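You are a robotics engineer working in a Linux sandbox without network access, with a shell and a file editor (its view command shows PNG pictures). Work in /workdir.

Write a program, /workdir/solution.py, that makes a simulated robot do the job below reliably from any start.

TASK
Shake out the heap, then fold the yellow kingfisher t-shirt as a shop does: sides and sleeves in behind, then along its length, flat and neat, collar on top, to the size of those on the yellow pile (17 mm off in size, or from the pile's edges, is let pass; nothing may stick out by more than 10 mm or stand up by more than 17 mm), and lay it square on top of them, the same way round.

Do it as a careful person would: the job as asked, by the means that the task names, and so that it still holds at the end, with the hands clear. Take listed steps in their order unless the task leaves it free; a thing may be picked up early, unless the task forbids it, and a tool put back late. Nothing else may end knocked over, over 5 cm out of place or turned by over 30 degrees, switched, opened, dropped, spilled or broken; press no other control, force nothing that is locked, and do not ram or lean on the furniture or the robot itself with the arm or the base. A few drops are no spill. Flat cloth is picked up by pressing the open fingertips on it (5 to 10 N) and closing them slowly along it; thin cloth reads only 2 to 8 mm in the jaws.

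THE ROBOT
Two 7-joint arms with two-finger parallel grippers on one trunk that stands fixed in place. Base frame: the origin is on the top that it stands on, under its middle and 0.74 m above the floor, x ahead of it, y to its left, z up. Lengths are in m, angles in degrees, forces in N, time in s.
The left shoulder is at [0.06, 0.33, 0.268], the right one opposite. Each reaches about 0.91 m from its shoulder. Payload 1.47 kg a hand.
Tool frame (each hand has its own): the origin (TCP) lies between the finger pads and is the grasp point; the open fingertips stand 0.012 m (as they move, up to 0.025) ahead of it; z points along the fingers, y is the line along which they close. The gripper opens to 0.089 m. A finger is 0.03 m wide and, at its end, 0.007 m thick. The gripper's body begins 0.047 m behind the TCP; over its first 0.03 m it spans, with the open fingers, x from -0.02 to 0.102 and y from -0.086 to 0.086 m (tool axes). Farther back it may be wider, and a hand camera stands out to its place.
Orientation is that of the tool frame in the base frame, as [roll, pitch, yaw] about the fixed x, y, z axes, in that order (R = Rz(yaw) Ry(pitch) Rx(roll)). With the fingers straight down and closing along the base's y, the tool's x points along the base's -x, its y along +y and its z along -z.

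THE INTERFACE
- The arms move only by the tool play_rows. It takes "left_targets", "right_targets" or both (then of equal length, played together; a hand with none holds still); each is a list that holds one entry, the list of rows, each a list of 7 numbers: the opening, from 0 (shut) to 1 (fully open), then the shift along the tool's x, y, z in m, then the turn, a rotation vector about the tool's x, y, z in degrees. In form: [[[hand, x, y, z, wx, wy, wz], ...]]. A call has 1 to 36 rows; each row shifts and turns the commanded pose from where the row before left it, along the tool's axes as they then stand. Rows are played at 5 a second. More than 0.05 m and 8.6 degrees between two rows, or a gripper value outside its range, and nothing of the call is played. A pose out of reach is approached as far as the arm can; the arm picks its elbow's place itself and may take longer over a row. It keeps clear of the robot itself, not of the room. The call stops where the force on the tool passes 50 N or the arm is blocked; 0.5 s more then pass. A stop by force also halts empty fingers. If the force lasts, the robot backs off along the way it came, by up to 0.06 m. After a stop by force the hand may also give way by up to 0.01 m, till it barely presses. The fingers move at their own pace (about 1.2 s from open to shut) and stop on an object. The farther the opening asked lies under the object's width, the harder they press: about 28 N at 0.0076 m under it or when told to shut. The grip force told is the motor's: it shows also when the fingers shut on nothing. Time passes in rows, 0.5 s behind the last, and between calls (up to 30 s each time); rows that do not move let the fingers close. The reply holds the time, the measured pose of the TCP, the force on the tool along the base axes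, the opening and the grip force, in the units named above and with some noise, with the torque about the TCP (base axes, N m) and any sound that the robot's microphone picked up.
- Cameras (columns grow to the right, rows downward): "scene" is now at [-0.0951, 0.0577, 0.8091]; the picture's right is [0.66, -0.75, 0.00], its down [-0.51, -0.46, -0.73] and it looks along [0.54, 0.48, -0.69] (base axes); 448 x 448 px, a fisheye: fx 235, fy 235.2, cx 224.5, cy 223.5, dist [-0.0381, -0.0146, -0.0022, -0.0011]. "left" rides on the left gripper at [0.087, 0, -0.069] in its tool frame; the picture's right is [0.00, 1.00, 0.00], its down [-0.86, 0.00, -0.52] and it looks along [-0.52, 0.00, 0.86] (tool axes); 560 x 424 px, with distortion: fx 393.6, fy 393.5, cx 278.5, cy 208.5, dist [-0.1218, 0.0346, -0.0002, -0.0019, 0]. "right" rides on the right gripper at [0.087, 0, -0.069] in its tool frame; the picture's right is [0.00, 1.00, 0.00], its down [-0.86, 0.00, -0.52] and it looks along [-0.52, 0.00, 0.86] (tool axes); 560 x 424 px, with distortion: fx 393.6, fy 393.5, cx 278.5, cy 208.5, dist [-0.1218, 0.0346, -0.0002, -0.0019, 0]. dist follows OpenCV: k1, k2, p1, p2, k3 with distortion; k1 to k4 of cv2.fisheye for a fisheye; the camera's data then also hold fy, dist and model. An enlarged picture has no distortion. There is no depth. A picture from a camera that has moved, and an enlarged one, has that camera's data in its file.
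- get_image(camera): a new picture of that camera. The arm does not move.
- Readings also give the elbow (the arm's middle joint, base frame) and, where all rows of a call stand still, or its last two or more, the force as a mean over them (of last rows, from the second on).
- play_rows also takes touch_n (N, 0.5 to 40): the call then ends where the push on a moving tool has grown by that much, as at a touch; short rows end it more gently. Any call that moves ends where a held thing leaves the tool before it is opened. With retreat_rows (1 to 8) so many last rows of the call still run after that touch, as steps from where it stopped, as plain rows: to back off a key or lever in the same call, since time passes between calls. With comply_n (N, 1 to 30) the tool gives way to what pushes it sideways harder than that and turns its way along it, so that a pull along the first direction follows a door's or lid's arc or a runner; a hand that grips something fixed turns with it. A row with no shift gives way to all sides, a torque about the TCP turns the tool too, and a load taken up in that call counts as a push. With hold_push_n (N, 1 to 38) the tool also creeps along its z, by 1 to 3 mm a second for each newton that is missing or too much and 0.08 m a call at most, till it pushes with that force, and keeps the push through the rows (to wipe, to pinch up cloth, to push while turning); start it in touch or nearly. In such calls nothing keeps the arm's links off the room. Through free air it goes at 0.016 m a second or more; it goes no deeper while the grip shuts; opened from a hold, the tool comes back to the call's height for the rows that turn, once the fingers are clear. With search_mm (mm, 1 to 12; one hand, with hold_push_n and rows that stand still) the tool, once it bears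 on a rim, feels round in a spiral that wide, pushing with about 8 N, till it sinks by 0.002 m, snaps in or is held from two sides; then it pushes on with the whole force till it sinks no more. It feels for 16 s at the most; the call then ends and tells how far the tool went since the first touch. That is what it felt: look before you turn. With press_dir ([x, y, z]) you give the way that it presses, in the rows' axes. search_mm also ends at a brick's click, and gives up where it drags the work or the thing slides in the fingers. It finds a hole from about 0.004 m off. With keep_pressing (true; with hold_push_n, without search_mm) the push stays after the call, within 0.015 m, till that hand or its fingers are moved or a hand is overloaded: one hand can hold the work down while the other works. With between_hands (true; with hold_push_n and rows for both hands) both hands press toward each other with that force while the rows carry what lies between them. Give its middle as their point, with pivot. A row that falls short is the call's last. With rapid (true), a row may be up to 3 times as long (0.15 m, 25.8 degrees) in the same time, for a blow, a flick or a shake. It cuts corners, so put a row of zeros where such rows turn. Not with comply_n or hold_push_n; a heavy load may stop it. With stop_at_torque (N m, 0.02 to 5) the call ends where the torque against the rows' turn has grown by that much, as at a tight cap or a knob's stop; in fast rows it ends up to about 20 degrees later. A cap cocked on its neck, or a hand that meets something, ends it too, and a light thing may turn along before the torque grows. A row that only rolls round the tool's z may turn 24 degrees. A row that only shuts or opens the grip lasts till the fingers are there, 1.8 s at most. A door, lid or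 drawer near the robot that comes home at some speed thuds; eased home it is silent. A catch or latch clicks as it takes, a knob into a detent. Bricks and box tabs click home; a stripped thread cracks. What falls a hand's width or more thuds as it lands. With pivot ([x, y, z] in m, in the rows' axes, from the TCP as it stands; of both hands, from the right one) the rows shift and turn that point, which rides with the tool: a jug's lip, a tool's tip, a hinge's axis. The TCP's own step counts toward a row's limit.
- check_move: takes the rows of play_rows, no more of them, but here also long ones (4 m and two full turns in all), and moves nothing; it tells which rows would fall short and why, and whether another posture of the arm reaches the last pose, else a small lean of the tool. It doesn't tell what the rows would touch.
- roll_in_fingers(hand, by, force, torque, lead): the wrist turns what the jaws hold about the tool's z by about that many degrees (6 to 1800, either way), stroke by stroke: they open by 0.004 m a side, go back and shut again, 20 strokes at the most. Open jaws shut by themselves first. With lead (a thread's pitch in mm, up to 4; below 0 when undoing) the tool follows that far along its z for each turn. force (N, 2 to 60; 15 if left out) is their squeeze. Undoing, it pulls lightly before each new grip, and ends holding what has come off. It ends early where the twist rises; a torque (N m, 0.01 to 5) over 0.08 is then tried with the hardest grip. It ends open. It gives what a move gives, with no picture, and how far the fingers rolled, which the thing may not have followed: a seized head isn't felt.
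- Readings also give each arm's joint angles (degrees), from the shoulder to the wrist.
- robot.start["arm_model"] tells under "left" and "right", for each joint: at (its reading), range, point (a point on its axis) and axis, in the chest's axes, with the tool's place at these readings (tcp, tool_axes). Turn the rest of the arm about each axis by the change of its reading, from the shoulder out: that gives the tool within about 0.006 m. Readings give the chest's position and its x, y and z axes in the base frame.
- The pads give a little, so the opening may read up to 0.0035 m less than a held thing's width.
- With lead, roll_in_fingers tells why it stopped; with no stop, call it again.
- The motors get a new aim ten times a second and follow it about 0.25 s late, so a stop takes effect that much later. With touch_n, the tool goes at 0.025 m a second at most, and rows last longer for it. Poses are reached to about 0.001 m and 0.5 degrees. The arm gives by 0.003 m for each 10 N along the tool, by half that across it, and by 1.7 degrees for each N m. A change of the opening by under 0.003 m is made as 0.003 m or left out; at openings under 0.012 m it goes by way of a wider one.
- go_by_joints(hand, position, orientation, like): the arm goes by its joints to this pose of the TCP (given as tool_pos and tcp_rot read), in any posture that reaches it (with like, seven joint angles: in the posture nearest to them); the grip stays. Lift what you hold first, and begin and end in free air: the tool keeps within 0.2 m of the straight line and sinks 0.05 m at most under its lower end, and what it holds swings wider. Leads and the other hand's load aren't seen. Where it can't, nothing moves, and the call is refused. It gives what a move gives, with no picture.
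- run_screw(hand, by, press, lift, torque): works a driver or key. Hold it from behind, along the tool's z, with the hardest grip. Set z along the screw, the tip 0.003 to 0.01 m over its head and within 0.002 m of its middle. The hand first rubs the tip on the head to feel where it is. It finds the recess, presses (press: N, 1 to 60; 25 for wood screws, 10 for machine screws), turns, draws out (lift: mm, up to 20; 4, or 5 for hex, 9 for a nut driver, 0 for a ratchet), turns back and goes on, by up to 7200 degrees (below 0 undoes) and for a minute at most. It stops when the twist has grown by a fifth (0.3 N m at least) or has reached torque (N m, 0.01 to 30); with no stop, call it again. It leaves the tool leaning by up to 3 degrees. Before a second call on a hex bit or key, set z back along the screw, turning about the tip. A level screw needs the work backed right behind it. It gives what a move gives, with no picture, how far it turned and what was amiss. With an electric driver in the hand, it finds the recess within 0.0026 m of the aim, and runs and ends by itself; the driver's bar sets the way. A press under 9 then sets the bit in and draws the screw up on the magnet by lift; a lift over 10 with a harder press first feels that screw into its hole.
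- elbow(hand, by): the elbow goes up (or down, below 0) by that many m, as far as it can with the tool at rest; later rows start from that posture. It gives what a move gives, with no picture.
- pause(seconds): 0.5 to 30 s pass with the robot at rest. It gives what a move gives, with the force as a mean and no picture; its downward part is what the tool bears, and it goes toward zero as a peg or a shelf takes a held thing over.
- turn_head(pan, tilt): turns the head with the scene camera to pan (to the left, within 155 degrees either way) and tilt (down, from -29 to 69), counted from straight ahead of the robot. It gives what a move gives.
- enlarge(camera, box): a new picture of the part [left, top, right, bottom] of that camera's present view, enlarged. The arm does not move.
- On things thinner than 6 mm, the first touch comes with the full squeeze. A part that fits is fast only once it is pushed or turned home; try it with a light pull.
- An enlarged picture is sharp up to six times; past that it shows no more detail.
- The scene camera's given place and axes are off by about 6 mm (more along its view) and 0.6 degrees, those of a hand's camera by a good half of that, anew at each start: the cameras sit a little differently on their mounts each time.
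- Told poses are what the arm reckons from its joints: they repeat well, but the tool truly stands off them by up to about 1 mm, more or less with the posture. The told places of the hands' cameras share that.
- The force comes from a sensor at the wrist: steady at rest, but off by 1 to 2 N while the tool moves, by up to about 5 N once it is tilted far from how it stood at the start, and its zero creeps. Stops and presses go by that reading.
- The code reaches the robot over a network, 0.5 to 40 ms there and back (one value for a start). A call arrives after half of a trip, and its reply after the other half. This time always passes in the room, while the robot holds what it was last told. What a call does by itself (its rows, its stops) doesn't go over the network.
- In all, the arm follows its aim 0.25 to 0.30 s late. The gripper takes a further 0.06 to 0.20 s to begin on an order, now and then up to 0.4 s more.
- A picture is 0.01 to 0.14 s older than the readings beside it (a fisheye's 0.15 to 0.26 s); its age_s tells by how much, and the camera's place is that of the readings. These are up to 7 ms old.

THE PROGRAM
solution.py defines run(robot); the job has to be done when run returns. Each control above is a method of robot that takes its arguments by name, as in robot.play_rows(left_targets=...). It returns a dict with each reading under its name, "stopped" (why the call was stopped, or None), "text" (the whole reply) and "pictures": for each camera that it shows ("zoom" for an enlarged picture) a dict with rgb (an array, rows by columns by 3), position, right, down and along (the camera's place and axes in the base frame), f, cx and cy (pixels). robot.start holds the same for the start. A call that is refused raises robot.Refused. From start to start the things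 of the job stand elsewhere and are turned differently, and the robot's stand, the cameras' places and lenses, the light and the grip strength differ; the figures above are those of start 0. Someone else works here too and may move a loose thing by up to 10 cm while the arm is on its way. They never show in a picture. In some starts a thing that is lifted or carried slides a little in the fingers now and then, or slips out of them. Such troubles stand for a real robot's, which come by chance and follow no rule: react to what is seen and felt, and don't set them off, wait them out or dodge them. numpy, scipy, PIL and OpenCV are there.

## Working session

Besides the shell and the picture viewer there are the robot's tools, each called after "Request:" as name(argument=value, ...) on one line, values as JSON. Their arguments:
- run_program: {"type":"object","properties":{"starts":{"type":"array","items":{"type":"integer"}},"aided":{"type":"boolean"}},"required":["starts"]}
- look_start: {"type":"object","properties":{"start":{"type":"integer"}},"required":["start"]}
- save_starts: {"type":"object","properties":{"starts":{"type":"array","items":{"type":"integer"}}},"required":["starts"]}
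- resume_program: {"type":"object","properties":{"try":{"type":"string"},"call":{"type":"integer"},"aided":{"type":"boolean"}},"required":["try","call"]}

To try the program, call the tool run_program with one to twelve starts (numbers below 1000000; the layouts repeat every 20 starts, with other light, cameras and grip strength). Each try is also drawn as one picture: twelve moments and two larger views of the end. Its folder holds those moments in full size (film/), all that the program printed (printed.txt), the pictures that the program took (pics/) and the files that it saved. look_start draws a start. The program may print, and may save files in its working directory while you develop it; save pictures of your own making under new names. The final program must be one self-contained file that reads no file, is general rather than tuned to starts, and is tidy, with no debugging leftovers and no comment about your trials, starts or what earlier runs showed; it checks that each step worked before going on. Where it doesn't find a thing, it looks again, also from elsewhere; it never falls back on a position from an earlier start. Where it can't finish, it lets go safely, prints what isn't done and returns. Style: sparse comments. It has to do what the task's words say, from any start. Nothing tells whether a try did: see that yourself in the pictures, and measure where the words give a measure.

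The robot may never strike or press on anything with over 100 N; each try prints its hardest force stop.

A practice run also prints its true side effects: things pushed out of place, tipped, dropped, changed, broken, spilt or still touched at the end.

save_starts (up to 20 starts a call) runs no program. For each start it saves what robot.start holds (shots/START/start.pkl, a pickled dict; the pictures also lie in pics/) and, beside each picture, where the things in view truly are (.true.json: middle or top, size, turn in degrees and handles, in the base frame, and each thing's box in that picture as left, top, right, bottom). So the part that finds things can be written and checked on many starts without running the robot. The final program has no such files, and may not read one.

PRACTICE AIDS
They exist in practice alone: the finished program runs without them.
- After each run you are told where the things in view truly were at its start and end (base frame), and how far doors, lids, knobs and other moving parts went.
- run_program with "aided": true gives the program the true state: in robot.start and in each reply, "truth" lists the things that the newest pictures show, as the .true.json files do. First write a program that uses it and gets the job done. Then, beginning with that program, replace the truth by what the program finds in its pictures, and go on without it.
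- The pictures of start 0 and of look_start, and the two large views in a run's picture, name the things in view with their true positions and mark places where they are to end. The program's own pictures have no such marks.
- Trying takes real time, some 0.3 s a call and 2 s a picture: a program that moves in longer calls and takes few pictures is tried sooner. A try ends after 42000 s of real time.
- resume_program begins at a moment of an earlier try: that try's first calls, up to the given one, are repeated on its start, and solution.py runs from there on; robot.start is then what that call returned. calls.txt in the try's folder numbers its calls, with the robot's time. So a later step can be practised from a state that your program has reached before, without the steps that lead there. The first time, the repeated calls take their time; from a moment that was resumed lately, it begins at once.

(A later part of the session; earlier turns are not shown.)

```bash
cd /workdir && sed -n 280,296p dev/job.py; cat dev/base.py
```

```text
        self.carry(abreast([(0.45, MIDDLE_Y, z, 90, half, 10) for z in (0.58, 0.58, 0.5, 0.58, 0.5, 0.5, 0.5)], 90), turns, 0.13, rapid=True)
        sheet = np.array([(0.46, MIDDLE_Y + y, z) for y in (-0.11, 0.11) for z in (0.08, 0.42)])
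        share = print_share(self.zoom(sheet), sheet); log("print share", share)
        facing = share > 0.004
        self.carry(abreast(lift[1:] + (down if facing else aside), 90), turns); show(self, "hem laid")
        if facing:
            self.drop()
        else:
            self.release(dict.fromkeys(HANDS, 90))
            self.rise()
        return facing

    def lies_flat(self):
        """Whether the shirt lies spread and face down before the trunk, its hem nearest."""
        try:
            f, width, _ = body_of(self.outline, 0.22)
        except Upset:
import collections
import contextlib
import copy
import itertools
import math
import numpy as np
import cv2
from scipy import ndimage
from scipy.optimize import least_squares
from scipy.spatial import cKDTree
from scipy.spatial.transform import Rotation as Rot

HANDS = ("left", "right")
SIDE = {"left": 1, "right": -1}
SHOULDER = {"left": np.array([0.06, 0.33]), "right": np.array([0.06, -0.33])}
WALL_X = -0.115
TIP = 0.025
FULL = 0.0887
EYE = np.array([0.087, 0, -0.069])
EYE_AXES = np.array([[0, 1, 0], [-0.856, 0, -0.517], [-0.517, 0, 0.856]])
DOWN = np.diag([-1.0, 1.0, -1.0])
HEM_HALF = 0.158
OTHER = {"left": "right", "right": "left"}
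JAW = 0.03
MIDDLE_Y = -0.012
CUFF_SLACK, HEM_SLACK = 0.004, -0.002
NARROWER = np.array([0.006, 0.011])
SKEW = 18
RETRIES, ROUNDS = 8, 16
BOARD_RIM = 0.052
LOOKOUTS = [(0.35, 0.41), (0.35, 0.65), (0.38, -0.2), (0.36, 0.1)]
OUTWARD = [(0.26, 0.47, -20), (0.25, 0.38, -20), (0.38, 0.26, -10), (0.53, 0.19, 0), (0.49, 0.12, 0), (0.45, 0.04, 0)]
INWARD = [(0.58, 0.42, 10), (0.58, 0.3, 10), (0.4, 0.2, -10), (0.23, 0.2, -28), (0.25, 0.04, -25)]
ASIDE = [(-0.13, 0.46, 40), (-0.125, 0.33, 28), (-0.06, 0.2, 15), (0.04, 0.09, 5), (0.118, 0.042, 0)]
SLEEVE_PATS = [(0.099, 0.022), (0.134, 0.022), (0.169, 0.022), (0.119, 0.067), (0.154, 0.067), (0.189, 0.067), (0.139, 0.112), (0.174, 0.112)]
UP, YAW = np.eye(7)[2:4]


class Upset(Exception):
    """A step did not go as it should have."""


class Unreachable(Upset):
    """No posture of the arms suits a move."""


class Hitch(Upset):
    """An upset that may have left the shirt as it was."""


class Stopped(Hitch):
    """A move ended early."""


def rz(deg):
    return Rot.from_euler("z", deg, degrees=True).as_matrix()


def about(axis, deg):
    axis = np.asarray(axis, float)
    return Rot.from_rotvec(axis / np.linalg.norm(axis) * math.radians(deg)).as_matrix()


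def frame(yaw, lean_x=0.0, lean_y=0.0):
    """Tool axes: fingers down and turned by yaw, then swung toward +x and +y by the leans."""
    return Rot.from_rotvec([lean_y, -lean_x, 0], degrees=True).as_matrix() @ rz(yaw) @ DOWN


def unit(deg):
    return np.array([math.cos(math.radians(deg)), math.sin(math.radians(deg))])


def heading(v):
    return math.degrees(math.atan2(v[1], v[0]))


def lean_of(r):
    z = r[:, 2]
    return z[:2] / max(np.hypot(z[0], z[1]), 1e-9) * math.degrees(math.acos(np.clip(-z[2], -1, 1)))


def yaw_of(r, lean):
    return heading(-((frame(0, *lean) @ DOWN).T @ r[:, 0]))


def nearest(angle, to, period=360.0):
    return angle + period * round((to - angle) / period)


class Cam:
    def __init__(self, pic, name, opening=0.0):
        self.name = name
        self.rgb = np.asarray(pic["rgb"])
        self.pos = np.array(pic["position"], float)
        u, _, vt = np.linalg.svd(np.array([pic["right"], pic["down"], pic["along"]], float))
        self.R = u @ vt
        self.f = np.array([pic["f"], pic.get("fy", pic["f"])], float)
        self.c = np.array([pic["cx"], pic["cy"]], float)
        self.model = pic.get("model")
        self.dist = np.array(pic.get("dist", [0] * 5), float)
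        self.clear = np.ones(self.rgb.shape[:2], np.uint8)
        if name != "scene":
            self.hide_fingers(opening)

    def hide_fingers(self, opening):
        tip = TIP - 0.013 * (opening / FULL) ** 3 + 0.003
        for s in (1, -1):
            box = [[x, s * (opening / 2 + y), z] for x in (-0.03, 0.017)
                   for y, z in ((-0.003, tip), (0.011, tip), (-0.003, -0.035), (0.035, -0.02), (0.045, -0.035))]
            px = self.project(self.pos + (np.array(box) - EYE) @ EYE_AXES.T @ self.R)
            cv2.fillConvexPoly(self.clear, cv2.convexHull(px.round().astype(np.int32)), 0)

    def corrected(self, fix):
        """fix: shift (m) and turn (rad) of the mount, in camera axes for a hand and base axes for the head."""
        axes = np.eye(3) if self.name == "scene" else self.R.T
        cam = copy.copy(self)
        cam.pos = self.pos + axes @ fix[:3]
        cam.R = self.R @ Rot.from_rotvec(axes @ fix[3:]).as_matrix().T
        return cam

    def project(self, pts):
        q = (np.asarray(pts, float) - self.pos) @ self.R.T
        k = self.dist
        z = np.maximum(q[..., 2], 1e-6)
        x, y = q[..., 0] / z, q[..., 1] / z
        r2 = x * x + y * y
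        if self.model == "fisheye":
            r = np.sqrt(r2) + 1e-12
            t = np.arctan(r)
            s = t * (1 + k[0] * t**2 + k[1] * t**4 + k[2] * t**6 + k[3] * t**8) / r
            u, v = x * s, y * s
        else:
            r2 = np.minimum(r2, 2.0)
            s = 1 + k[0] * r2 + k[1] * r2**2 + k[4] * r2**3
            u = x * s + 2 * k[2] * x * y + k[3] * (r2 + 2 * x * x)
            v = y * s + k[2] * (r2 + 2 * y * y) + 2 * k[3] * x * y
        return np.stack([u, v], -1) * self.f + self.c

    def rays(self, px):
        px = np.asarray(px, float).reshape(-1, 1, 2)
        K = np.array([[self.f[0], 0, self.c[0]], [0, self.f[1], self.c[1]], [0, 0, 1]])
        if self.model == "fisheye":
            n = cv2.fisheye.undistortPoints(px, K, self.dist[:4])
        else:
            n = cv2.undistortPointsIter(px, K, self.dist, None, None, (3, 20, 1e-9))
        d = np.c_[n.reshape(-1, 2), np.ones(len(px))] @ self.R
        return d / np.linalg.norm(d, axis=1, keepdims=True)

    def on_plane(self, px, z=0.0):
        d = self.rays(px)
        return self.pos + d * ((z - self.pos[2]) / d[:, 2])[:, None]


class Bot:
    """A hand's pose is [x, y, z, yaw, lean_x, lean_y, grip]; its yaw runs on without wrapping."""

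    def __init__(self, robot):
        self.robot = robot
        self.last = dict(robot.start)
        chest = np.array(self.last["chest position"], float)
        self.arms = {h: Arm(h, self.last.get("arm_model", MODEL)[h], chest) for h in HANDS}
        self.grip, self.aim, self.head = {}, {}, None
        self.twists, self.shunned = dict.fromkeys(HANDS, np.inf), []
        self.fix = {name: np.zeros(6) for name in ("scene", *HANDS)}
        for h in HANDS:
            g = self.opening(h) / FULL
            self.grip[h] = min(g, 1.0) if g > 0.2 else 0.0

    def pos(self, h):
        return np.array(self.last[h + "_tool_pos"], float)

    def rot(self, h):
        return Rot.from_euler("xyz", self.last[h + "_tcp_rot"], degrees=True).as_matrix()

    def force(self, h):
        return np.array(self.last[h + "_ft_force"], float)

    def opening(self, h):
        return float(self.last[h + "_opening"])

    def pose(self, h):
        """Where the hand is; while it is pushed off its aim, that aim."""
        aim = self.aim.get(h)
        if aim is not None and np.linalg.norm(self.force(h)) > 2 and np.linalg.norm(aim[:3] - self.pos(h)) < 0.01:
            return aim.copy()
        p, r = self.pos(h), self.rot(h)
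        lean = lean_of(r)
        mid = heading(p[:2] - SHOULDER[h]) + 180 + SIDE[h] * self.last[h + "_joint angles"][6]
        return np.array([*p, nearest(yaw_of(r, lean), mid), *lean, self.grip[h]])

    def take(self, reply):
        self.last.update(reply)
        return reply

    def play(self, paths, **opts):
        """paths: hand -> poses, one a row."""
        n = max(map(len, paths.values()))
        paths = {h: [self.pose(h), *p] + [p[-1]] * (n - len(p)) for h, p in paths.items()}
        for h, path in paths.items():
            elbow = self.arms[h].follow(np.array([self.last[h + "_joint angles"]]), path, [0])[1][0, :, Arm.ELBOW, 0]
            if elbow.min() < min(WALL_X - 0.01, elbow[0] - 0.003):
                log("ELBOW", h, elbow.round(3))
                raise Upset("the elbow would come too near the wall")
        for i in range(0, n, 36):
            args = {}
            for h, path in paths.items():
                rows = []
                for a, b in zip(path[i:i + 36], path[i + 1:i + 37]):
                    r = frame(*a[3:6])
                    turn = Rot.from_matrix(r.T @ frame(*b[3:6])).as_rotvec(degrees=True)
                    rows.append([float(v) for v in (np.clip(b[6], 0, 1), *r.T @ (b[:3] - a[:3]), *turn)])
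                args[h + "_targets"] = [rows]
                self.grip[h], self.aim[h] = rows[-1][0], np.array(b)
            reply = self.take(self.robot.play_rows(**args, **opts))
            short = max(np.linalg.norm(self.aim[h][:3] - self.pos(h)) for h in paths)
            if short > 0.008 and not reply["stopped"]: log("SHORT", round(short, 3), [l for l in reply["text"].split("\n") if "reach" in l])  #DBG
            if reply["stopped"] or short > 0.025:
                self.aim = {}
                if "blocked" in (reply["stopped"] or "blocked"):
                    self.shunned.append(dict(self.twists))
                log("STOPPED", reply["text"])
                raise Stopped(f"a move ended early ({reply['stopped'] or 'it fell short'})")

    def route(self, goals, step=0.048, turn=8.2, start=None):
        """Rows through the goals (hand -> pose or list of poses; nan keeps a value), the hands in step."""
        goals = {h: np.atleast_2d(np.array(g, float)) for h, g in goals.items()}
        now = start or {h: self.pose(h) for h in goals}
        paths = {h: [] for h in goals}
        for k in range(max(map(len, goals.values()))):
            nxt, n = {}, 1
            for h, g in goals.items():
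                g = g[min(k, len(g) - 1)]
                nxt[h] = np.where(np.isnan(g), now[h], g)
                d = nxt[h] - now[h]
                swing = math.hypot(abs(d[3]) + 0.3 * np.hypot(d[4], d[5]) * (abs(d[3]) > 5), np.hypot(d[4], d[5]))
                n = max(n, math.ceil(np.linalg.norm(d[:3]) / step), math.ceil(swing / turn))
            for h in goals:
                paths[h] += [now[h] + (nxt[h] - now[h]) * t / n for t in range(1, n + 1)]
            now = nxt
        return paths

    def go(self, goals, step=0.048, turn=8.2, wait=0, **opts):
        paths = self.route(goals, step, turn)
        self.play({h: p + [p[-1]] * wait for h, p in paths.items()}, **opts)

    def jump(self, h, pose, q):
        angles = Rot.from_matrix(frame(*pose[3:6])).as_euler("xyz", degrees=True)
        return self.take(self.robot.go_by_joints(hand=h, position=pose[:3].tolist(), orientation=angles.tolist(),
                                                 like=np.asarray(q, float).tolist()))

    def plan(self, goals, flips=(0, 180)):
        goals = {h: np.array(g, float) for h, g in goals.items()}
        rows = self.route(goals, 0.04, 10, start={h: g[0] for h, g in goals.items()})
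        rows = {h: [goals[h][0]] + r for h, r in rows.items()}
        return choose_postures(self.arms, rows, flips, self.shunned)

    def jumps(self, places):
        """places: hand -> pose and posture. Each arm goes by its joints as soon as the other is out of its way."""
        todo = list(places) * 2
        while todo:
            h = todo.pop(0)
            try:
                self.jump(h, *places[h])
                todo = [k for k in todo if k != h]
            except self.robot.Refused as why:
                log("REFUSED", h, why)
                if h not in todo:
                    self.go({h: places[h][0]})

    def stage(self, goals, flips=(0, 180)):
        """Goes to the first of the goals in postures that suit them all; gives the turn to add to their yaws."""
        choice, room = self.plan(goals, flips)
        log("stage room %.3f" % room, {h: (q.round().tolist(), t) for h, (q, t) in choice.items()})
        if room < -0.02:
            raise Unreachable("the shirt lies out of the arms' reach")
        self.twists = {h: choice[h][0][2] if h in choice else np.inf for h in HANDS}
        self.jumps({h: (goals[h][0] + YAW * turn, q) for h, (q, turn) in choice.items()})
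        return {h: 180 * round((self.pose(h)[3] - goals[h][0][3]) / 180) for h in goals}

    def park(self, hands=HANDS):
        rest = {h: P([0.40, 0.47 * SIDE[h]], 0.3, 180, (0, 0)) for h in hands}
        away = [h for h in hands if np.linalg.norm(self.pos(h) - rest[h][:3]) > 0.02]
        away.sort(key=lambda h: -SIDE[h] * self.pos(h)[1])
        self.jumps({h: (rest[h], [-22, -20, 0, 125, 0, 75, -22]) for h in away})

    def look(self, name):
        pic = self.robot.get_image(camera=name)["pictures"][name]
        return Cam(pic, name, self.opening(name) if name in HANDS else 0).corrected(self.fix[name])

    def zoom(self, points):
        """The head camera's enlarged picture of these places."""
        px = self.head.corrected(self.fix["scene"]).project(points)
        full = min(self.head.rgb.shape[:2])
        size = np.clip(np.ptp(px, axis=0).max() + 16, full / 5, full)
        corner = np.clip((px.min(0) + px.max(0) - size) / 2, 0, full - size)
        box = [int(c) for c in (*corner, *corner + size)]
        return Cam(self.robot.enlarge(camera="scene", box=box)["pictures"]["zoom"], "scene").corrected(self.fix["scene"])


def P(xy=(np.nan, np.nan), z=np.nan, yaw=np.nan, lean=(np.nan, np.nan), grip=np.nan):
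    return np.array([xy[0], xy[1], z, yaw, lean[0], lean[1], grip], float)
```

```bash
cd /workdir && cat dev/see.py dev/stage.py dev/arm.py
```

```text
CELL = 0.001
CORNER = np.array([0.0, -0.5])
CELLS = (700, 1200)
GRID = np.stack(np.indices(CELLS), -1) * CELL + CORNER


def plan_view(cam, image, z=0.0):
    """The image as it would look from straight above if all lay at height z, and where it is known."""
    coarse = np.stack(np.indices((CELLS[0] // 10 + 1, CELLS[1] // 10 + 1)), -1) * 10 * CELL + CORNER
    uv = cam.project(np.dstack([coarse, np.full(coarse.shape[:2], z)])).astype(np.float32)
    at = (np.indices(CELLS) / 10).astype(np.float32)
    uv = np.dstack([ndimage.map_coordinates(uv[..., k], at, order=1) for k in (0, 1)])
    flat, known = (cv2.remap(a.astype(np.float32), uv, None, cv2.INTER_LINEAR) for a in (image, cam.clear))
    return flat, known > 0.99


def table_texture(cam):
    rgb, known = plan_view(cam, cam.rgb)
    soft = cv2.GaussianBlur(rgb, (0, 0), 2) + 4
    tint = soft / soft.sum(2, keepdims=True)
    near = known & (GRID[..., 0] < 0.5)
    yellow = yellowness(soft)
    plain = near & (yellow < np.median(yellow[near]))
    bare = known & (np.linalg.norm(tint - np.median(tint[plain], 0), axis=2) < 0.06)
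    grey = np.log(rgb.mean(2) + 8)
    detail = cv2.GaussianBlur(grey, (0, 0), 1.5) - cv2.GaussianBlur(grey, (0, 0), 7)
    return detail * bare, ndimage.minimum_filter(bare, 65)


def matches(a, b, half=24, reach=24):
    """Places where two cameras show the same patch of the table."""
    (da, good_a), (db, good_b) = a, b
    out = []
    for i in range(60, 540, 25):
        for j in range(60, CELLS[1] - 60, 25):
            if not (good_a[i, j] and good_b[i, j]):
                continue
            wide = half + reach
            score = cv2.matchTemplate(db[i - wide:i + wide + 1, j - wide:j + wide + 1],
                                      da[i - half:i + half + 1, j - half:j + half + 1], cv2.TM_CCOEFF_NORMED)
            k, m = np.unravel_index(np.argmax(score), score.shape)
            if score[k, m] < 0.6 or not (0 < k < 2 * reach and 0 < m < 2 * reach):
                continue
            fine = [0.5 * (s[0] - s[2]) / (s[0] - 2 * s[1] + s[2] - 1e-9) for s in (score[k - 1:k + 2, m], score[k, m - 1:m + 2])]
            out.append([GRID[i, j], GRID[i, j] + (np.array([k, m]) - reach + fine) * CELL])
    return np.array(out).reshape(-1, 2, 2)


def calibrate(cams):
    """Corrections of the camera mounts that make all views of the table agree."""
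    names = ("scene", *HANDS)
    textures = [table_texture(c) for c in cams]
    pairs = []
    for i, j in zip(*np.triu_indices(len(cams), 1)):
        found = matches(textures[i], textures[j]) if cams[j].name != "scene" else []
        if len(found):
            pairs.append([(cams[k], np.c_[found[:, n], np.zeros(len(found))] - cams[k].pos) for n, k in enumerate((i, j))])
    spread = np.outer([1, 0.6, 0.6], [0.006] * 3 + [0.01] * 3)

    def landing(cam, rays, fixes):
        true = cam.corrected(fixes[names.index(cam.name)])
        d = rays @ cam.R.T @ true.R
        return true.pos[:2] - d[:, :2] * (true.pos[2] / d[:, 2:])

    def misfit(x):
        fixes = x.reshape(3, 6) * spread
        return np.concatenate([x] + [(landing(*a, fixes) - landing(*b, fixes)).ravel() / 0.001 for a, b in pairs])

    x = least_squares(misfit, np.zeros(18), loss="soft_l1").x
    fit = least_squares(misfit, x, loss="cauchy")
    log("calibration", len(fit.fun) // 2, "median mm", np.median(np.abs(fit.fun[18:])).round(2), fit.x.round(1))
    return dict(zip(names, fit.x.reshape(3, 6) * spread))


def yellowness(rgb):
    r, g, b = np.moveaxis(np.asarray(rgb, np.float32), -1, 0)
    return (np.minimum(r, g) - b) / (np.maximum(r, g) + 6)


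def yellow(cam):
    """Above 0 where the picture shows the shirts' colour, in light, in shade or in glare."""
    r, g, b = np.moveaxis(cv2.GaussianBlur(cam.rgb.astype(np.float32), (0, 0), 0.6), -1, 0)
    depth = g - b - 0.6 * np.abs(r - g)
    purity = depth / (g + 6)
    sure = (purity > 0.42) & (depth > 35)
    usual, tone = (np.percentile(depth[sure], 70), np.median(purity[sure])) if sure.sum() > 200 else (150, 0.55)
    lit = np.minimum(depth / usual - 0.5, np.maximum(purity - tone + 0.22, (g - 200) / 100))
    shaded = np.minimum(purity - np.clip(tone - 0.14, 0.36, 0.46), depth / usual - 0.35)
    glare = np.min([g - 230, g - b - 30, 0.35 * (g - b) - (r - g)], 0) / 100 - (cam.name != "scene")
    return np.max([lit, shaded, glare], 0)


def blue(cam, tail=False):
    """Where the picture shows the bird's blue, or just the teal of its tail."""
    r, g, b = np.moveaxis(cv2.GaussianBlur(cam.rgb.astype(np.float32), (0, 0), 1), -1, 0)
    if tail:
        return (r < 0.6 * g) & (b > 0.75 * g) & (b < 1.12 * g) & (g > 45)
    return (b > 1.3 * r) & (b > g) & (b > 60)


def print_share(cam, points, tail=False):
    inside = np.zeros(cam.rgb.shape[:2], np.uint8)
    cv2.fillConvexPoly(inside, cv2.convexHull(cam.project(points).round().astype(np.int32)), 1)
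    return blue(cam, tail)[inside > 0].mean()


def blobs(mask, least=0.004):
    """Outlines of the mask's parts in m, the largest first."""
    mask = cv2.morphologyEx(mask.astype(np.uint8), cv2.MORPH_OPEN, np.ones((3, 3), np.uint8))
    mask = cv2.morphologyEx(mask, cv2.MORPH_CLOSE, cv2.getStructuringElement(cv2.MORPH_ELLIPSE, (9, 9)))
    found = cv2.findContours(mask, cv2.RETR_EXTERNAL, cv2.CHAIN_APPROX_NONE)[0]
    found = sorted((c for c in found if cv2.contourArea(c) * CELL**2 > least), key=cv2.contourArea, reverse=True)
    return [c[:, 0, ::-1] * CELL + CORNER for c in found]


def cells(points):
    return tuple(np.round((points - CORNER) / CELL).astype(int).T)


def filled(outline, grow=0.0):
    mask = np.zeros(CELLS, np.uint8)
    pts = np.round((outline - CORNER) / CELL).astype(np.int32)[:, ::-1].copy()
    cv2.fillPoly(mask, [pts], 1)
    if grow:
        cv2.polylines(mask, [pts], True, int(grow > 0), int(2 * abs(grow) / CELL))
    return mask > 0


def hull(points):
    corners = cv2.convexHull(points.astype(np.float32))[:, 0]
    return np.vstack([np.linspace(a, b, int(np.linalg.norm(b - a) / CELL) + 1, endpoint=False)
                      for a, b in zip(corners, np.roll(corners, -1, 0))])


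def raised(points, z):
    return np.c_[points, np.full(len(points), z)]


def cloth_mask(cam, z):
    score, known = plan_view(cam, yellow(cam), z)
    return (score > 0) & known


def on_board(cam, outline, z):
    rgb, known = plan_view(cam, cam.rgb, z)
    ring = rgb[filled(outline, 0.015) & ~filled(outline, 0.005) & known]
    return len(ring) > 0 and np.mean(ring[:, 0] > 0.97 * ring[:, 1]) > 0.5


def bare_share(cam, region, z):
    """How much of the region shows a colour other than the shirts'."""
    rgb, known = plan_view(cam, cam.rgb, z)
    bare = ~cloth_mask(cam, z) & (np.ptp(rgb, axis=2) > 0.15 * rgb.max(2)) & (rgb.max(2) > 45)
    return (bare & region & known).sum() / max((region & known).sum(), 1)


def same_shape(a, b):
    """Whether two outlines differ by little more than a shift and a turn."""
    a, b = (o - GRID[filled(o)].mean(0) for o in (hull(a), hull(b)))
    turned = [Frame((0, 0), angle).of(a) for angle in range(-30, 31, 2)]
    return min(max(cKDTree(p).query(q)[0].max() for p, q in ((t, b), (b, t))) for t in turned) < 0.018


def height_of(top, other, outline, z):
    """Height at which two cameras agree best on what the first shows inside the outline."""
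    px = top.project(raised(GRID[filled(outline, -0.015)][::7], z))
    tints = [cv2.GaussianBlur(yellowness(c.rgb), (0, 0), 1) for c in (top, other)]

    def sample(k, at):
        return ndimage.map_coordinates(tints[k], at.T[::-1], order=1, mode="nearest")

    heights = np.arange(0.0, 0.15, 0.001)
    fits = [np.corrcoef(sample(0, px), sample(1, other.project(top.on_plane(px, h))))[0, 1] for h in heights]
    log("height", heights[np.argmax(fits)], max(fits))
    return heights[np.argmax(fits)]


class Frame:
    """Axes on the table: u along the angle, v to its left."""

    def __init__(self, origin, angle):
        self.origin, self.angle = np.array(origin, float), angle
        self.U, self.V = unit(angle), unit(angle + 90)

    def at(self, u, v):
        return self.origin + u * self.U + v * self.V

    def of(self, xy):
        return (np.asarray(xy) - self.origin) @ np.array([self.U, self.V]).T


def edge_line(uv, side, low, high):
    """Slope and offset of the outline's left (1) or right (-1) edge between two values of u."""
    u = np.arange(low, high, 0.004)
    v = np.array([side * (side * uv[np.abs(uv[:, 0] - at) < 0.002, 1]).max(initial=-1) for at in u])
    keep = np.abs(v) < 1
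    if keep.sum() < 4:
        raise Upset("the shirt does not have the expected outline")
    for _ in range(3):
        line = np.polyfit(u[keep], v[keep], 1)
        off = np.abs(np.polyval(line, u) - v)
        keep = off <= max(0.0015, np.percentile(off, 70))
    return line


def folded_shirt(cam, outline, z):
    """Middle and axis (from the collar to the fold, where the bird lies), length and width of a folded shirt."""
    middle, (a, b), angle = cv2.minAreaRect(outline.astype(np.float32))
    f = Frame(middle, nearest(angle + 90 * (b > a), 0, 180))
    bird = GRID[filled(outline) & (plan_view(cam, blue(cam), z)[0] > 0.5)]
    f = Frame(middle, f.angle + 180 * (f.of(bird)[:, 0].sum() < 0))
    uv = f.of(outline)
    slopes = [edge_line(uv, s, -0.075, 0.085)[0] for s in (1, -1)] + [-edge_line(uv[:, ::-1], 1, -0.07, 0.07)[0]]
    f = Frame(middle, nearest(f.angle + math.degrees(np.median(slopes)), 0))
    uv = f.of(outline)
    left, right = (edge_line(uv, s, -0.075, 0.085)[1] for s in (1, -1))
    fold, tips = edge_line(uv[:, ::-1], 1, -0.07, 0.07)[1], uv[:, 0].min()
    return Frame(f.at((fold + tips) / 2, (left + right) / 2), f.angle), fold - tips, left - right


def edge_at(uv, side, u, reach=0.01):
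    return np.polyval(edge_line(uv, side, u - reach, u + reach + 1e-6), u)


def corners_of(outline, reach=25, widest=128):
    """Indices of the outline's outward corners."""
    back, ahead = (np.roll(outline, k, 0) - outline for k in (reach, -reach))
    turn = back[:, 0] * ahead[:, 1] - back[:, 1] * ahead[:, 0]
    angle = np.degrees(np.arctan2(np.abs(turn), (back * ahead).sum(1)))
    angle[~filled(outline)[cells(outline + (back + ahead) / 3)]] = 180
    angle += 1e-6 * np.arange(len(angle))
    return np.flatnonzero((angle < widest) & (angle == ndimage.minimum_filter1d(angle, 2 * reach, mode="wrap")))


def find_hem(outline):
    """Frame at the middle of a straight edge as long as the hem, with u into the cloth, and half its length."""
    inside = GRID[filled(outline)][::5]
    best, found = 0.26, None
    for a, b in itertools.permutations(outline[np.union1d(corners_of(outline), corners_of(outline, 45))], 2):
        half = np.linalg.norm(a - b) / 2
        if not 0.85 < half / HEM_HALF < 1.08:
            continue
        f = Frame((a + b) / 2, heading(a - b) - 90)
        u, v = f.of(inside).T
        band = (u > 0) & (u < 0.07) & (np.abs(v) < half)
        stray = (u < 0.07) & (np.abs(v) < half + 0.08) & ~band
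        misfit = abs(1 - (band.sum() - stray.sum()) * 5 * CELL**2 / (0.14 * half)) + abs(1 - half / HEM_HALF)
        if misfit < best:
            best, found = misfit, (f, half)
    log("hem misfit", round(best, 2))
    return found


def body_of(outline, upto):
    """Frame at the middle of the near edge, along the sides as far as u = upto; the width and the length."""
    f = Frame((outline[:, 0].min(), outline[:, 1].mean()), 0)
    for _ in range(3):
        left, right = (edge_line(f.of(outline), s, 0.025, upto) for s in (1, -1))
        f = Frame(f.at(0, (left[1] + right[1]) / 2), f.angle + math.degrees(math.atan((left[0] + right[0]) / 2)))
        width = np.polyval(left - right, upto / 2)
        f = Frame(f.at(edge_at(f.of(outline)[:, ::-1], -1, 0, 0.4 * width), 0), f.angle)
    return f, width, f.of(outline)[:, 0].max()


def far_ends(outline, clearance, hem, kept):
    """Two corners for the left and the right hand, each with the heading into the cloth.

    These are the cuffs if the hem is known; else the corner at the place `kept` and the one that hung
    lowest, which lies farthest ahead or behind; else those farthest apart.
    """
    points = outline[::3]
    worth = np.zeros(len(points))
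    worth[corners_of(outline, 15, 135) // 3] = 0.03
    worth[corners_of(outline, 25, 115) // 3] = 0.07
    worth = ndimage.maximum_filter1d(worth, 7, mode="wrap") - (points[:, 0] > 0.535) - (points[:, 0] < 0.12)
    worth -= clearance(points) < 0.025
    left, right = (worth - (np.linalg.norm(points - SHOULDER[h], axis=1) < 0.25) for h in HANDS)
    apart = points[:, None] - points
    score = np.linalg.norm(apart, axis=2)
    if hem:
        score = np.abs(apart @ hem[0].V)
    elif kept is not None:
        pair = np.abs(points[:, :1] - kept[0]) - np.linalg.norm(points - kept, axis=1)
        score = np.maximum(pair, pair.T) - (score < 0.17)
    score += left[:, None] + right - (apart @ unit(80) < 0)
    inside = GRID[filled(outline)]
    ends = points[list(np.unravel_index(np.argmax(score), score.shape))]
    return [(p, heading(inside[np.linalg.norm(inside - p, axis=1) < 0.035].mean(0) - p)) for p in ends]


def choose_postures(arms, rows, flips, shunned):
    """Start posture and half turn of the wrist for each hand that leave most room along the rows."""
    options = {}
    for h, path in rows.items():
        mid = heading(path[0][:2] - SHOULDER[h]) + 180
        turns = sorted({nearest(path[0][3] + f, mid) - path[0][3] for f in flips})
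        turn, twist = np.array([(f, t) for f in turns for t in (-50, -25, 0, 25, 50, 75)], float).T
        q = arms[h].postures(path[0], path[0][3] + turn, twist)
        room, track = arms[h].follow(q, path, turn)
        cost = 1e-4 * np.abs(twist - 10) + 3e-5 * np.abs(q[:, 6]) + sum(0.015 * (np.abs(twist - t[h]) < 13) for t in shunned)
        options[h] = (q, turn, room, track, cost)
    if len(rows) == 1:
        (h, (q, turn, room, _, cost)), = options.items()
        i = int(np.argmax(np.minimum(room, 0.04) - cost))
        return {h: (q[i], turn[i])}, room[i]
    a, b = options["left"], options["right"]
    gaps = np.array([np.linalg.norm(track[None, :, :, None] - b[3][:, :, None], axis=-1).min(1) for track in a[3]])
    gaps -= Arm.RADII[:, None] + Arm.RADII
    fore = slice(Arm.ELBOW, Arm.HAND)
    links = np.minimum(gaps[:, :, fore].min((2, 3)), gaps[..., fore].min((2, 3)))
    rooms = np.array(np.broadcast_arrays(a[2][:, None], b[2][None], gaps.min((2, 3))))
    score = np.minimum(rooms.min(0), 0.03) + 0.5 * (np.minimum(rooms, 0.04).sum(0) + np.minimum(links, 0.065)) - a[4][:, None] - b[4][None]
    i, j = np.unravel_index(np.argmax(score), score.shape)
    log("   rooms", rooms[:, i, j].round(3), "links", links[i, j].round(3))
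    return {"left": (a[0][i], a[1][i]), "right": (b[0][j], b[1][j])}, rooms[:, i, j].min()


class Arm:
    """Kinematics of one arm, for many postures at once."""

    # Balls that stand for the shoulder's side lobe, the upper arm, the forearm, the hand and its camera.
    RADII = np.array([.05, .04, .07, .07, .06, .06, .06, .055, .05, .05, .05, .05, .05, .05, .05, .045, .03, .025])
    ELBOW, HAND = 5, 10

    def __init__(self, hand, model, chest):
        self.hand = hand
        self.at = np.array(model["at"], float)
        self.range = np.array(model["range"], float)
        self.point = np.array(model["point"], float) + chest
        self.axis = np.array(model["axis"], float)
        self.axis /= np.linalg.norm(self.axis, axis=1, keepdims=True)
        self.tcp = np.array(model["tcp"], float) + chest
        self.tool = np.array(model["tool_axes"], float).T

    def forward(self, q):
        n = len(q)
        turns = Rot.from_rotvec((np.radians(q - self.at)[..., None] * self.axis).reshape(-1, 3))
        turns = turns.as_matrix().reshape(n, 7, 3, 3)
        r, t = np.tile(np.eye(3), (n, 1, 1)), np.zeros((n, 3))
        points, axes = [], []
        for i in range(7):
            points.append(r @ self.point[i] + t)
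            axes.append(r @ self.axis[i])
            r = r @ turns[:, i]
            t = points[-1] - r @ self.point[i]
        return r @ self.tcp + t, r @ self.tool, np.stack(points, 1), np.stack(axes, 1)

    def toward(self, q, pos, rot, steps, free=1.0):
        for _ in range(steps):
            p, r, points, axes = self.forward(q)
            err = np.c_[pos - p, Rot.from_matrix(rot @ r.transpose(0, 2, 1)).as_rotvec()]
            jt = np.concatenate([np.cross(axes, p[:, None] - points), axes], 2) * np.reshape(free, (-1, 1))
            dq = (jt @ np.linalg.solve(jt.transpose(0, 2, 1) @ jt + 1e-5 * np.eye(6), err[..., None]))[..., 0]
            q = q + np.degrees(dq / np.maximum(1, np.abs(dq).max(1, keepdims=True) / 0.3))
        return q, np.linalg.norm(err[:, :3], axis=1) + 0.2 * np.linalg.norm(err[:, 3:], axis=1)

    def postures(self, pose, yaws, twists):
        s, az = SIDE[self.hand], heading(pose[:2] - SHOULDER[self.hand])
        q = np.array([[-s * az - t, -10, t, 125, 0, 60, s * (y - az - 180)] for y, t in zip(yaws, twists)])
        rot = np.array([frame(y, *pose[4:6]) for y in yaws])
        return self.toward(q, pose[:3], rot, 25, [1, 1, 0, 1, 1, 1, 1])[0]

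    def balls(self, q):
        p, r, j, axes = self.forward(q)
        z = r[:, :, 2]
        upper = [j[:, 1] + t * (j[:, 3] - j[:, 1]) for t in (0, .33, .66, 1)]
        lobe = [c + .03 * axes[:, 1] for c in upper[:2]]
        fore = [j[:, 3] + t * (j[:, 5] - j[:, 3]) for t in (.25, .5, .75, 1)]
        hand = [p - d * z for d in (.27, .23, .19, .15, .11, .07, .02)]
        return np.stack(lobe + upper + fore + hand + [p + r @ [.087, 0, -.069]], 1)

    def follow(self, q, rows, flips):
        """Least room (m) that each posture has left along the rows, and where its links pass."""
        room, track = np.full(len(q), 1.0), []
        spin = np.array([rz(-f) for f in flips])
        for row in rows:
            q, miss = self.toward(q, row[:3], frame(*row[3:6]) @ spin, 3)
            c = self.balls(q)
            joints = np.minimum(q - self.range[:, 0], self.range[:, 1] - q).min(1)
            base = (np.linalg.norm(c[..., :2] - SHOULDER[self.hand], axis=2) - self.RADII)[:, self.HAND:] - 0.07
            room = np.min([
                room, 0.1 - 10 * miss, 0.002 * (joints - 4), 0.003 * (q[:, 3] - 22), 0.003 * (np.abs(q[:, 5]) - 6),
                c[:, self.ELBOW, 0] - WALL_X, c[:, self.ELBOW, 2] - 0.3, c[:, -1, 2] - 0.02, base.min(1),
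                (np.linalg.norm(c[..., :2], axis=2) - self.RADII).min(1) - 0.04], 0)
            track.append(c)
        return room, np.stack(track, 1)
```

```bash
cd /workdir && cat dev/main.py dev/dbg.py dev/final.py dev/go.sh dev/strip.py tmp/ev.py dev/sum.sh dev/zooms.py dev/mont.py; ls runs | tail -30
```

```text
def dump(job, tag):
    p = job.pile
    log("STATE", tag, repr(dict(fix={k: v.round(6).tolist() for k, v in job.fix.items()},
        pile=[p.frame.origin.round(5).tolist(), round(float(p.frame.angle), 3), *map(float, p[1:])], under=job.lower_half and float(job.lower_half))))

def report(job):
    ts = job.last.get("truth") or []
    t = truth(job); p = [x for x in ts if x["name"].startswith("folded")]
    if t and p:
        p = max(p, key=lambda x: x["centre"][2]); f = Frame(p["centre"][:2], p["yaw"] - 90)
        log("REPORT pile", p["centre"], p["yaw"], "corners", (f.of(np.array(t["corners"])[:, :2]) * 1000).round().tolist(),
            "neck", (f.of(t["neck"][:2]) * 1000).round(), "own", (f.of(np.array(t["own_corners"])[:, :2]) * 1000).round().tolist(), "top", t["top_z"], "centre", (f.of(t["centre"][:2]) * 1000).round(), t["centre"][2])

def end_views(job):
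    C = job.pile.frame.origin
    job.look_down(C, [90])
    job.stage({"left": [P(C + [0, -0.25], 0.11, 270, (0, 85), 0.34)] * 2}, (0,)); job.look("left")
    show(job, "end"); report(job)
    job.park()

NAMES = "spread sleeves right left up stack smooth views".split()

def run(robot):
    global RETRIES, ROUNDS
    RETRIES, ROUNDS = 1, 8
    job = Folder(robot)
    job.first, job.final = NAMES.index(FROM), NAMES.index(TO)
    if STATES:
        STATE = min(STATES, key=lambda s: abs(s[0] - robot.start['clock']))[1]
        job.head = job.look("scene"); job.shakes = 1
        job.fix = {k: np.array(v) for k, v in STATE["fix"].items()}
        o, a, *rest = STATE["pile"]; job.pile = Pile(Frame(o, a), *rest)
        job.lower_half = STATE.get("under") or 0.205
        if FROM == "sleeves": job.survey()
    else:
        job.tune_cameras(); job.find_pile(); log([t for t in job.last.get("truth") or [] if t["name"].startswith("folded")][-1:])
    try:
        job.fold_and_stack()
        if job.final >= 6:
            dump(job, "before smooth clock %.1f" % job.last["clock"])
            job.smooth(); end_views(job); log("FAULTS", job.faults())
        else:
            job.survey()
    except (Upset, robot.Refused) as why:
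        log("GAVE UP", why); job.let_go()
    dump(job, "end clock %.1f" % job.last["clock"])

import time as _time, pickle as _pickle
_T0 = _time.time()
_STARTS = {0: [0.5007, -0.003, 0.3144], 1: [0.4618, -0.0264, 0.3261], 2: [0.4627, 0.0064, 0.3609], 3: [0.3878, -0.0519, 0.3375], 4: [0.4627, -0.0102, 0.3358], 5: [0.3859, -0.066, 0.3247], 6: [0.4627, -0.0012, 0.3509], 7: [0.3903, -0.0321, 0.3118], 8: [0.3898, -0.0339, 0.3165], 9: [0.3858, -0.0645, 0.2943], 10: [0.384, -0.0782, 0.3371], 11: [0.4601, -0.046, 0.3534], 12: [0.3847, -0.0723, 0.3281], 13: [0.4584, -0.0595, 0.2746], 14: [0.4626, -0.0163, 0.364], 15: [0.5016, -0.0277, 0.2801], 16: [0.4628, -0.008, 0.2821], 17: [0.4625, -0.0178, 0.3654], 18: [0.389, -0.0469, 0.2867], 19: [0.3897, -0.0384, 0.3253]}
_print = print
DBG = collections.deque(maxlen=3)
def log(*a):
    a = [str(x).replace('np.float64', '') for x in a]
    with open("log.txt", "a") as f:
        _print(*a, file=f)
def which(robot):
    p = np.array(robot.start["right_tool_pos"])
    return min(_STARTS, key=lambda i: np.linalg.norm(p - _STARTS[i]))
def truth(b):
    for t in (b.last.get("truth") or []):
        if "kingfisher" in t.get("name", ""):
            return t
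def show(b, tag="", q=False):
    r = b.last
    log("##", tag, "t=%.1f real=%d" % (r["clock"], _time.time() - _T0), "stop=%s" % r.get("stopped") if r.get("stopped") else "")
    for h in HANDS:
        p = b.pose(h)
        log("   ", h[0], r[h + "_tool_pos"], p[3:6].round().tolist(), "F", r[h + "_ft_force"], "op", r[h + "_opening"], r[h+"_grasp_force"], "elb", r[h+"_elbow"][0], r[h + "_joint angles"] if q else "")
    t = truth(b)
    if t: log("    T", t.get("own_corners"), "neck", t.get("neck"), "open", t.get("lies_open"), "top", t.get("top_z"))
MODEL = {'left': {'at': [48.9, -33.88, -26.42, 123.46, -14.38, 87.72, -152.88], 'range': [[-175.0, 175.0], [-116.0, 118.0], [-175.0, 175.0], [-3.0, 181.0], [-175.0, 175.0], [-95.0, 178.0], [-175.0, 175.0]], 'point': [[0.06, 0.33, 0.0], [0.06, 0.33, 0.0], [-0.0474, 0.4531, 0.2433], [-0.0041, 0.439, 0.2695], [0.3121, 0.2989, 0.3303], [0.3121, 0.2989, 0.3303], [0.3796, 0.2643, 0.2332]], 'axis': [[0.0, 0.0, -1.0], [0.7536, 0.6574, 0.0], [0.3664, -0.42, -0.8303], [0.4321, 0.8671, -0.248], [-0.8895, 0.4551, 0.0414], [0.4555, 0.8903, 0.0002], [0.0014, -0.0009, 1.0]], 'slides': [False, False, False, False, False, False, False], 'tcp': [0.3794, 0.2645, 0.0834], 'tool_axes': [[-1.0, -0.0005, 0.0014], [-0.0005, 1.0, 0.0009], [-0.0014, 0.0009, -1.0]]}, 'right': {'at': [25.79, 4.89, 11.9, 95.12, -0.98, 80.08, -142.15], 'range': [[-175.0, 175.0], [-116.0, 118.0], [-175.0, 175.0], [-3.0, 181.0], [-175.0, 175.0], [-95.0, 178.0], [-175.0, 175.0]], 'point': [[0.06, -0.33, 0.0], [0.06, -0.33, 0.0], [0.0825, -0.3191, 0.292], [0.1239, -0.2871, 0.2876], [0.4018, -0.0731, 0.305], [0.4018, -0.0731, 0.305], [0.4618, -0.0265, 0.208]], 'axis': [[0.0, 0.0, 1.0], [-0.4351, 0.9004, 0.0], [0.0768, 0.0371, 0.9964], [-0.6107, 0.7917, 0.0176], [0.7781, 0.6041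, -0.1721], [-0.6131, 0.79, 0.0008], [-0.0004, 0.0007, -1.0]], 'slides': [False, False, False, False, False, False, False], 'tcp': [0.4617, -0.0264, 0.0582], 'tool_axes': [[-1.0, 0.0006, 0.0004], [0.0006, 1.0, 0.0007], [-0.0004, 0.0007, -1.0]]}}
def dbg_look(b, h):
    b.look(h)


def run(robot):
    folder = Folder(robot)
    try:
        folder.tune_cameras()
        folder.find_pile()
        folder.fold_and_stack()
        folder.smooth()
        faults = folder.faults()
    except (Upset, robot.Refused) as why:
        folder.let_go()
        faults = [f"the shirt is {'not smoothed' if folder.stacked else 'not folded onto the pile'}: {why}"]
    for fault in faults:
        print("Not done:", fault)
#!/bin/sh
# usage: go.sh FROM TO [rundirs]   (states taken from the rundirs' logs, lines 'before FROM', chosen by clock)
cd /workdir
A=$1; B=$2; shift; shift
printf '\nFROM, TO = "%s", "%s"\nSTATES = [\n' "$A" "$B" > tmp/args.py
for d in "$@"; do grep -E "^STATE before $A" $d/log.txt | sed -E 's/^.*clock ([0-9.]+) (.*)$/(\1, \2),/' >> tmp/args.py; done
echo "]" >> tmp/args.py
dev/mk.sh dev/main.py tmp/args.py
import re,ast,sys
D='/workdir/dev/'
src={n:open(D+n+'.py').read() for n in ('base','arm','stage','see','job','final')}
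i=src['base'].index('class Bot:'); k=src['base'].index('def P(')
head,bot,pose=src['base'][:i],src['base'][i:k],src['base'][k:]
doc='''"""Folds the heaped yellow t-shirt and lays it on the yellow pile.

The shirt is shaken out by its cuffs, hung by its hem and laid face down. Its sides are folded in to the
pile's width, its shoulders are folded back onto the hem, and both hands carry it to the pile.
"""
'''
s=doc+'\n\n\n'.join(p.strip('\n') for p in (head,src['see'],src['arm'],src['stage'],pose,bot,src['job'],src['final']))+'\n'
out=[]
for l in s.split('\n'):
    t=l.strip()
    if t.endswith('#DBG') or re.match(r'(log|show|dbg_look)\(',t) or re.match(r'for h in \w+: dbg_look',t): continue
    out.append(re.sub(r'; (log|show|dbg_look)\(.*$','',l))
s='\n'.join(out)
s=s.replace('self.last.get("arm_model", MODEL)','self.last["arm_model"]')
s=s.replace('except self.robot.Refused as why:','except self.robot.Refused:')
tree=ast.parse(s)
names=[n.id for n in ast.walk(tree) if isinstance(n,ast.Name) and isinstance(n.ctx,ast.Load)]+[n.attr for n in ast.walk(tree) if isinstance(n,ast.Attribute) and isinstance(n.ctx,ast.Load)]
for n in ast.walk(tree):
    if isinstance(n,(ast.FunctionDef,ast.ClassDef)) and n.name not in names and n.name not in('run','__init__'): print('unused def',n.name)
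    if isinstance(n,ast.Name) and isinstance(n.ctx,ast.Store) and n.id not in names and n.id!='_': print('unused name',n.id)
    if isinstance(n,ast.FunctionDef):
        loads={x.id for x in ast.walk(n) if isinstance(x,ast.Name) and isinstance(x.ctx,ast.Load)}
        for x in ast.walk(n):
            if isinstance(x,ast.Name) and isinstance(x.ctx,ast.Store) and x.id not in loads and x.id!='_': print('unused local',n.name,x.id)
            if isinstance(x,ast.arg) and x.arg not in loads and x.arg!='self': print('unused arg',n.name,x.arg)
for w in ('log(','show(','dbg','DBG','truth','MODEL','NAMES','dump('):
    for l in s.split('\n'):
        if w in l and 'np.log(' not in l: print('LEFT',l)
print(len(s.split('\n')),'lines; longest',max(map(len,s.split('\n'))))
open(sys.argv[1] if len(sys.argv)>1 else '/workdir/solution.py','w').write(s)
import sys,os,glob,json,pickle,cv2,numpy as np,types; sys.path.insert(0,'/workdir/dev')
import mont
from mock import pic
m=types.ModuleType('x'); exec(open('/workdir/tmp/final_043.py').read(),m.__dict__)
PILES=((0.368, 0.393, -4.0),(0.341, 0.427, 6.0),(0.366, 0.402, 5.0),(0.34, 0.417, 14.0),(0.34, 0.399, -6.0),(0.339, 0.43, 5.0),(0.358, 0.394, -4.0),(0.362, 0.412, 0.0),(0.351, 0.397, -3.0),(0.334, 0.427, 6.0),(0.334, 0.391, -6.0),(0.334, 0.404, -1.0),(0.358, 0.388, -2.0),(0.338, 0.424, 4.0),(0.337, 0.412, -9.0),(0.354, 0.395, 5.0),(0.35, 0.413, -7.0),(0.337, 0.408, 1.0),(0.335, 0.392, 7.0),(0.339, 0.413, 1.0))
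def num(s): return int(os.path.basename(s).split('_')[0])
def pics(run): return sorted(glob.glob('/workdir/runs/%s/pics/*.png'%run),key=num)
def name(f): n=f[:-4].split('_')[-1]; return {'zoom':'scene'}.get(n,n)
def fixes(run):
    c='/workdir/runs/%s/fix.pkl'%run
    if not os.path.exists(c):
        fs=[f for f in pics(run) if num(f)>0]; i=[k for k,f in enumerate(fs) if f.endswith('zoom.png')][0]
        pickle.dump(m.calibrate([m.Cam(pic(f),name(f),0.0887) for f in fs[i:i+6]]),open(c,'wb'))
    return pickle.load(open(c,'rb'))
def cam(run,f,op=0.0887):
    if isinstance(f,int): f=[g for g in pics(run) if num(g)==f][0]
    return m.Cam(pic(f),name(f),op).corrected(fixes(run)[name(f)])
def pile(run):
    p=PILES[int(run.split('start')[1])%20]; return m.Frame(p[:2],p[2])
def plan(c,z,box=(40,620,200,800)):
    rgb,_=m.plan_view(c,c.rgb,z); return np.ascontiguousarray(rgb[box[0]:box[1],box[2]:box[3],::-1].astype(np.uint8)[::-1,::-1])
if __name__=='__main__':
    ims=[]
    for run in sys.argv[1:]:
        run=run.replace('runs/','').strip('/'); f=pile(run)
        tops=[s for s in pics(run) if s.endswith('left.png') and json.load(open(s[:-3]+'json'))['along'][2]<-0.97 and abs(json.load(open(s[:-3]+'json'))['position'][1]-f.origin[1])<0.03]
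        z=0.068; c=cam(run,tops[-1])
        o=[o for o in m.blobs(m.cloth_mask(c,z),0.01) if np.linalg.norm(o.mean(0)-f.origin)<0.1][0]
        uv=f.of(o); w=[round(1000*(m.edge_at(uv,1,u)-m.edge_at(uv,-1,u))) for u in (-0.075,-0.04,0,0.04,0.09)]
        print(run,'pic',num(tops[-1]),'u %4.0f %4.0f v %4.0f %4.0f W %3.0f L %3.0f %s'%(*(1000*np.r_[uv[:,0].min(),uv[:,0].max(),uv[:,1].min(),uv[:,1].max(),np.ptp(uv[:,1]),np.ptp(uv[:,0])]),w),open('/workdir/runs/%s/printed.txt'%run).read().strip())
        u,v=np.meshgrid(np.arange(0.15,-0.15,-0.0005),np.arange(0.14,-0.14,-0.0005),indexing='ij')
        pts=np.dstack([f.origin+u[...,None]*f.U+v[...,None]*f.V,np.full(u.shape,z)])
        im=np.ascontiguousarray(cv2.remap(c.rgb,c.project(pts).astype(np.float32),None,cv2.INTER_LINEAR)[:,:,::-1])
        cv2.rectangle(im,(280-189,300-229),(280+189,300+229),(0,0,255),1); cv2.putText(im,run,(4,24),0,0.8,(0,0,0),2)
        ims.append(im)
    mont.mont(ims,'/workdir/tmp/m.jpg',3 if len(ims)<=6 else 4,448,480)
#!/bin/sh
# short log
for d in "$@"; do echo "=== $d"; grep -v "^STATE" $d/log.txt | grep -vE "^    [lr] |rooms|^stage room 0.(0[1-9]|1|00[4-9])|^    T|^(left|right)_|chest|head pan|joints allow|## (pressed|shut|survey|patted|drawn|half|folded|collar|laid|lifted|released|end)|^calib|^ *-?[0-9.]+ .*\]$|^height|^\[\{|^held|^hem now|^before crease|misfit 0.3|^wood scene 0.[01]|^clearance 0.[1-9]|## felt" | sed -E 's/ real=[0-9]+//; s/\{.left.: \(\[.*//' | uniq | cut -c1-230; done
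import sys,glob,os; sys.path.insert(0,'/workdir/dev')
import mont
def num(s): return int(os.path.basename(s).split('_')[0])
run=sys.argv[1].rstrip('/'); lo,hi=(int(a) for a in sys.argv[2:4]); cols=int(sys.argv[4]) if len(sys.argv)>4 else 4; w=int(sys.argv[5]) if len(sys.argv)>5 else 400
fs=[f for f in sorted(glob.glob(run+'/pics/*_zoom.png'),key=num) if lo<=num(f)<=hi]
os.system('python3 /workdir/dev/mont.py %d %d %d %s'%(cols,w,w,' '.join(fs)))
print([num(f) for f in fs])
import sys, cv2, numpy as np, glob, os
def mont(files, out, cols=3, w=560, h=424):
    ims=[]
    for f in files:
        im=cv2.imread(f) if isinstance(f,str) else f
        s=min(w/im.shape[1],h/im.shape[0]); im=cv2.resize(im,None,fx=s,fy=s,interpolation=cv2.INTER_AREA if s<1 else cv2.INTER_CUBIC)
        c=np.zeros((h,w,3),np.uint8); c[:im.shape[0],:im.shape[1]]=im[:h,:w]
        if isinstance(f,str):
            p=f.split('/'); lab=(p[-3][-11:]+' ' if len(p)>2 and p[-2] in('pics','film') else (p[-2][-11:]+' ' if len(p)>1 else ''))+p[-1][:-4]
            cv2.putText(c,lab,(3,13),0,0.42,(0,0,0),3); cv2.putText(c,lab,(3,13),0,0.42,(255,255,255),1)
        ims.append(c)
    while len(ims)%cols: ims.append(np.zeros((h,w,3),np.uint8))
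    cv2.imwrite(out,np.vstack([np.hstack(ims[i:i+cols]) for i in range(0,len(ims),cols)]),[cv2.IMWRITE_JPEG_QUALITY,90])
if __name__=="__main__":
    cols,w,h=map(int,sys.argv[1:4]); mont(sys.argv[4:],'/workdir/tmp/m.jpg',cols,w,h)
038_start112
038_start200
038_start204
038_start210
039_start112
039_start204
039_start205
039_start210
040_start302
040_start303
040_start304
040_start308
041_start401
041_start406
041_start409
041_start411
041_start413
041_start414
042_start407
042_start415
042_start416
042_start417
042_start418
042_start419
043_start501
043_start503
043_start508
043_start510
043_start514
043_start517
```

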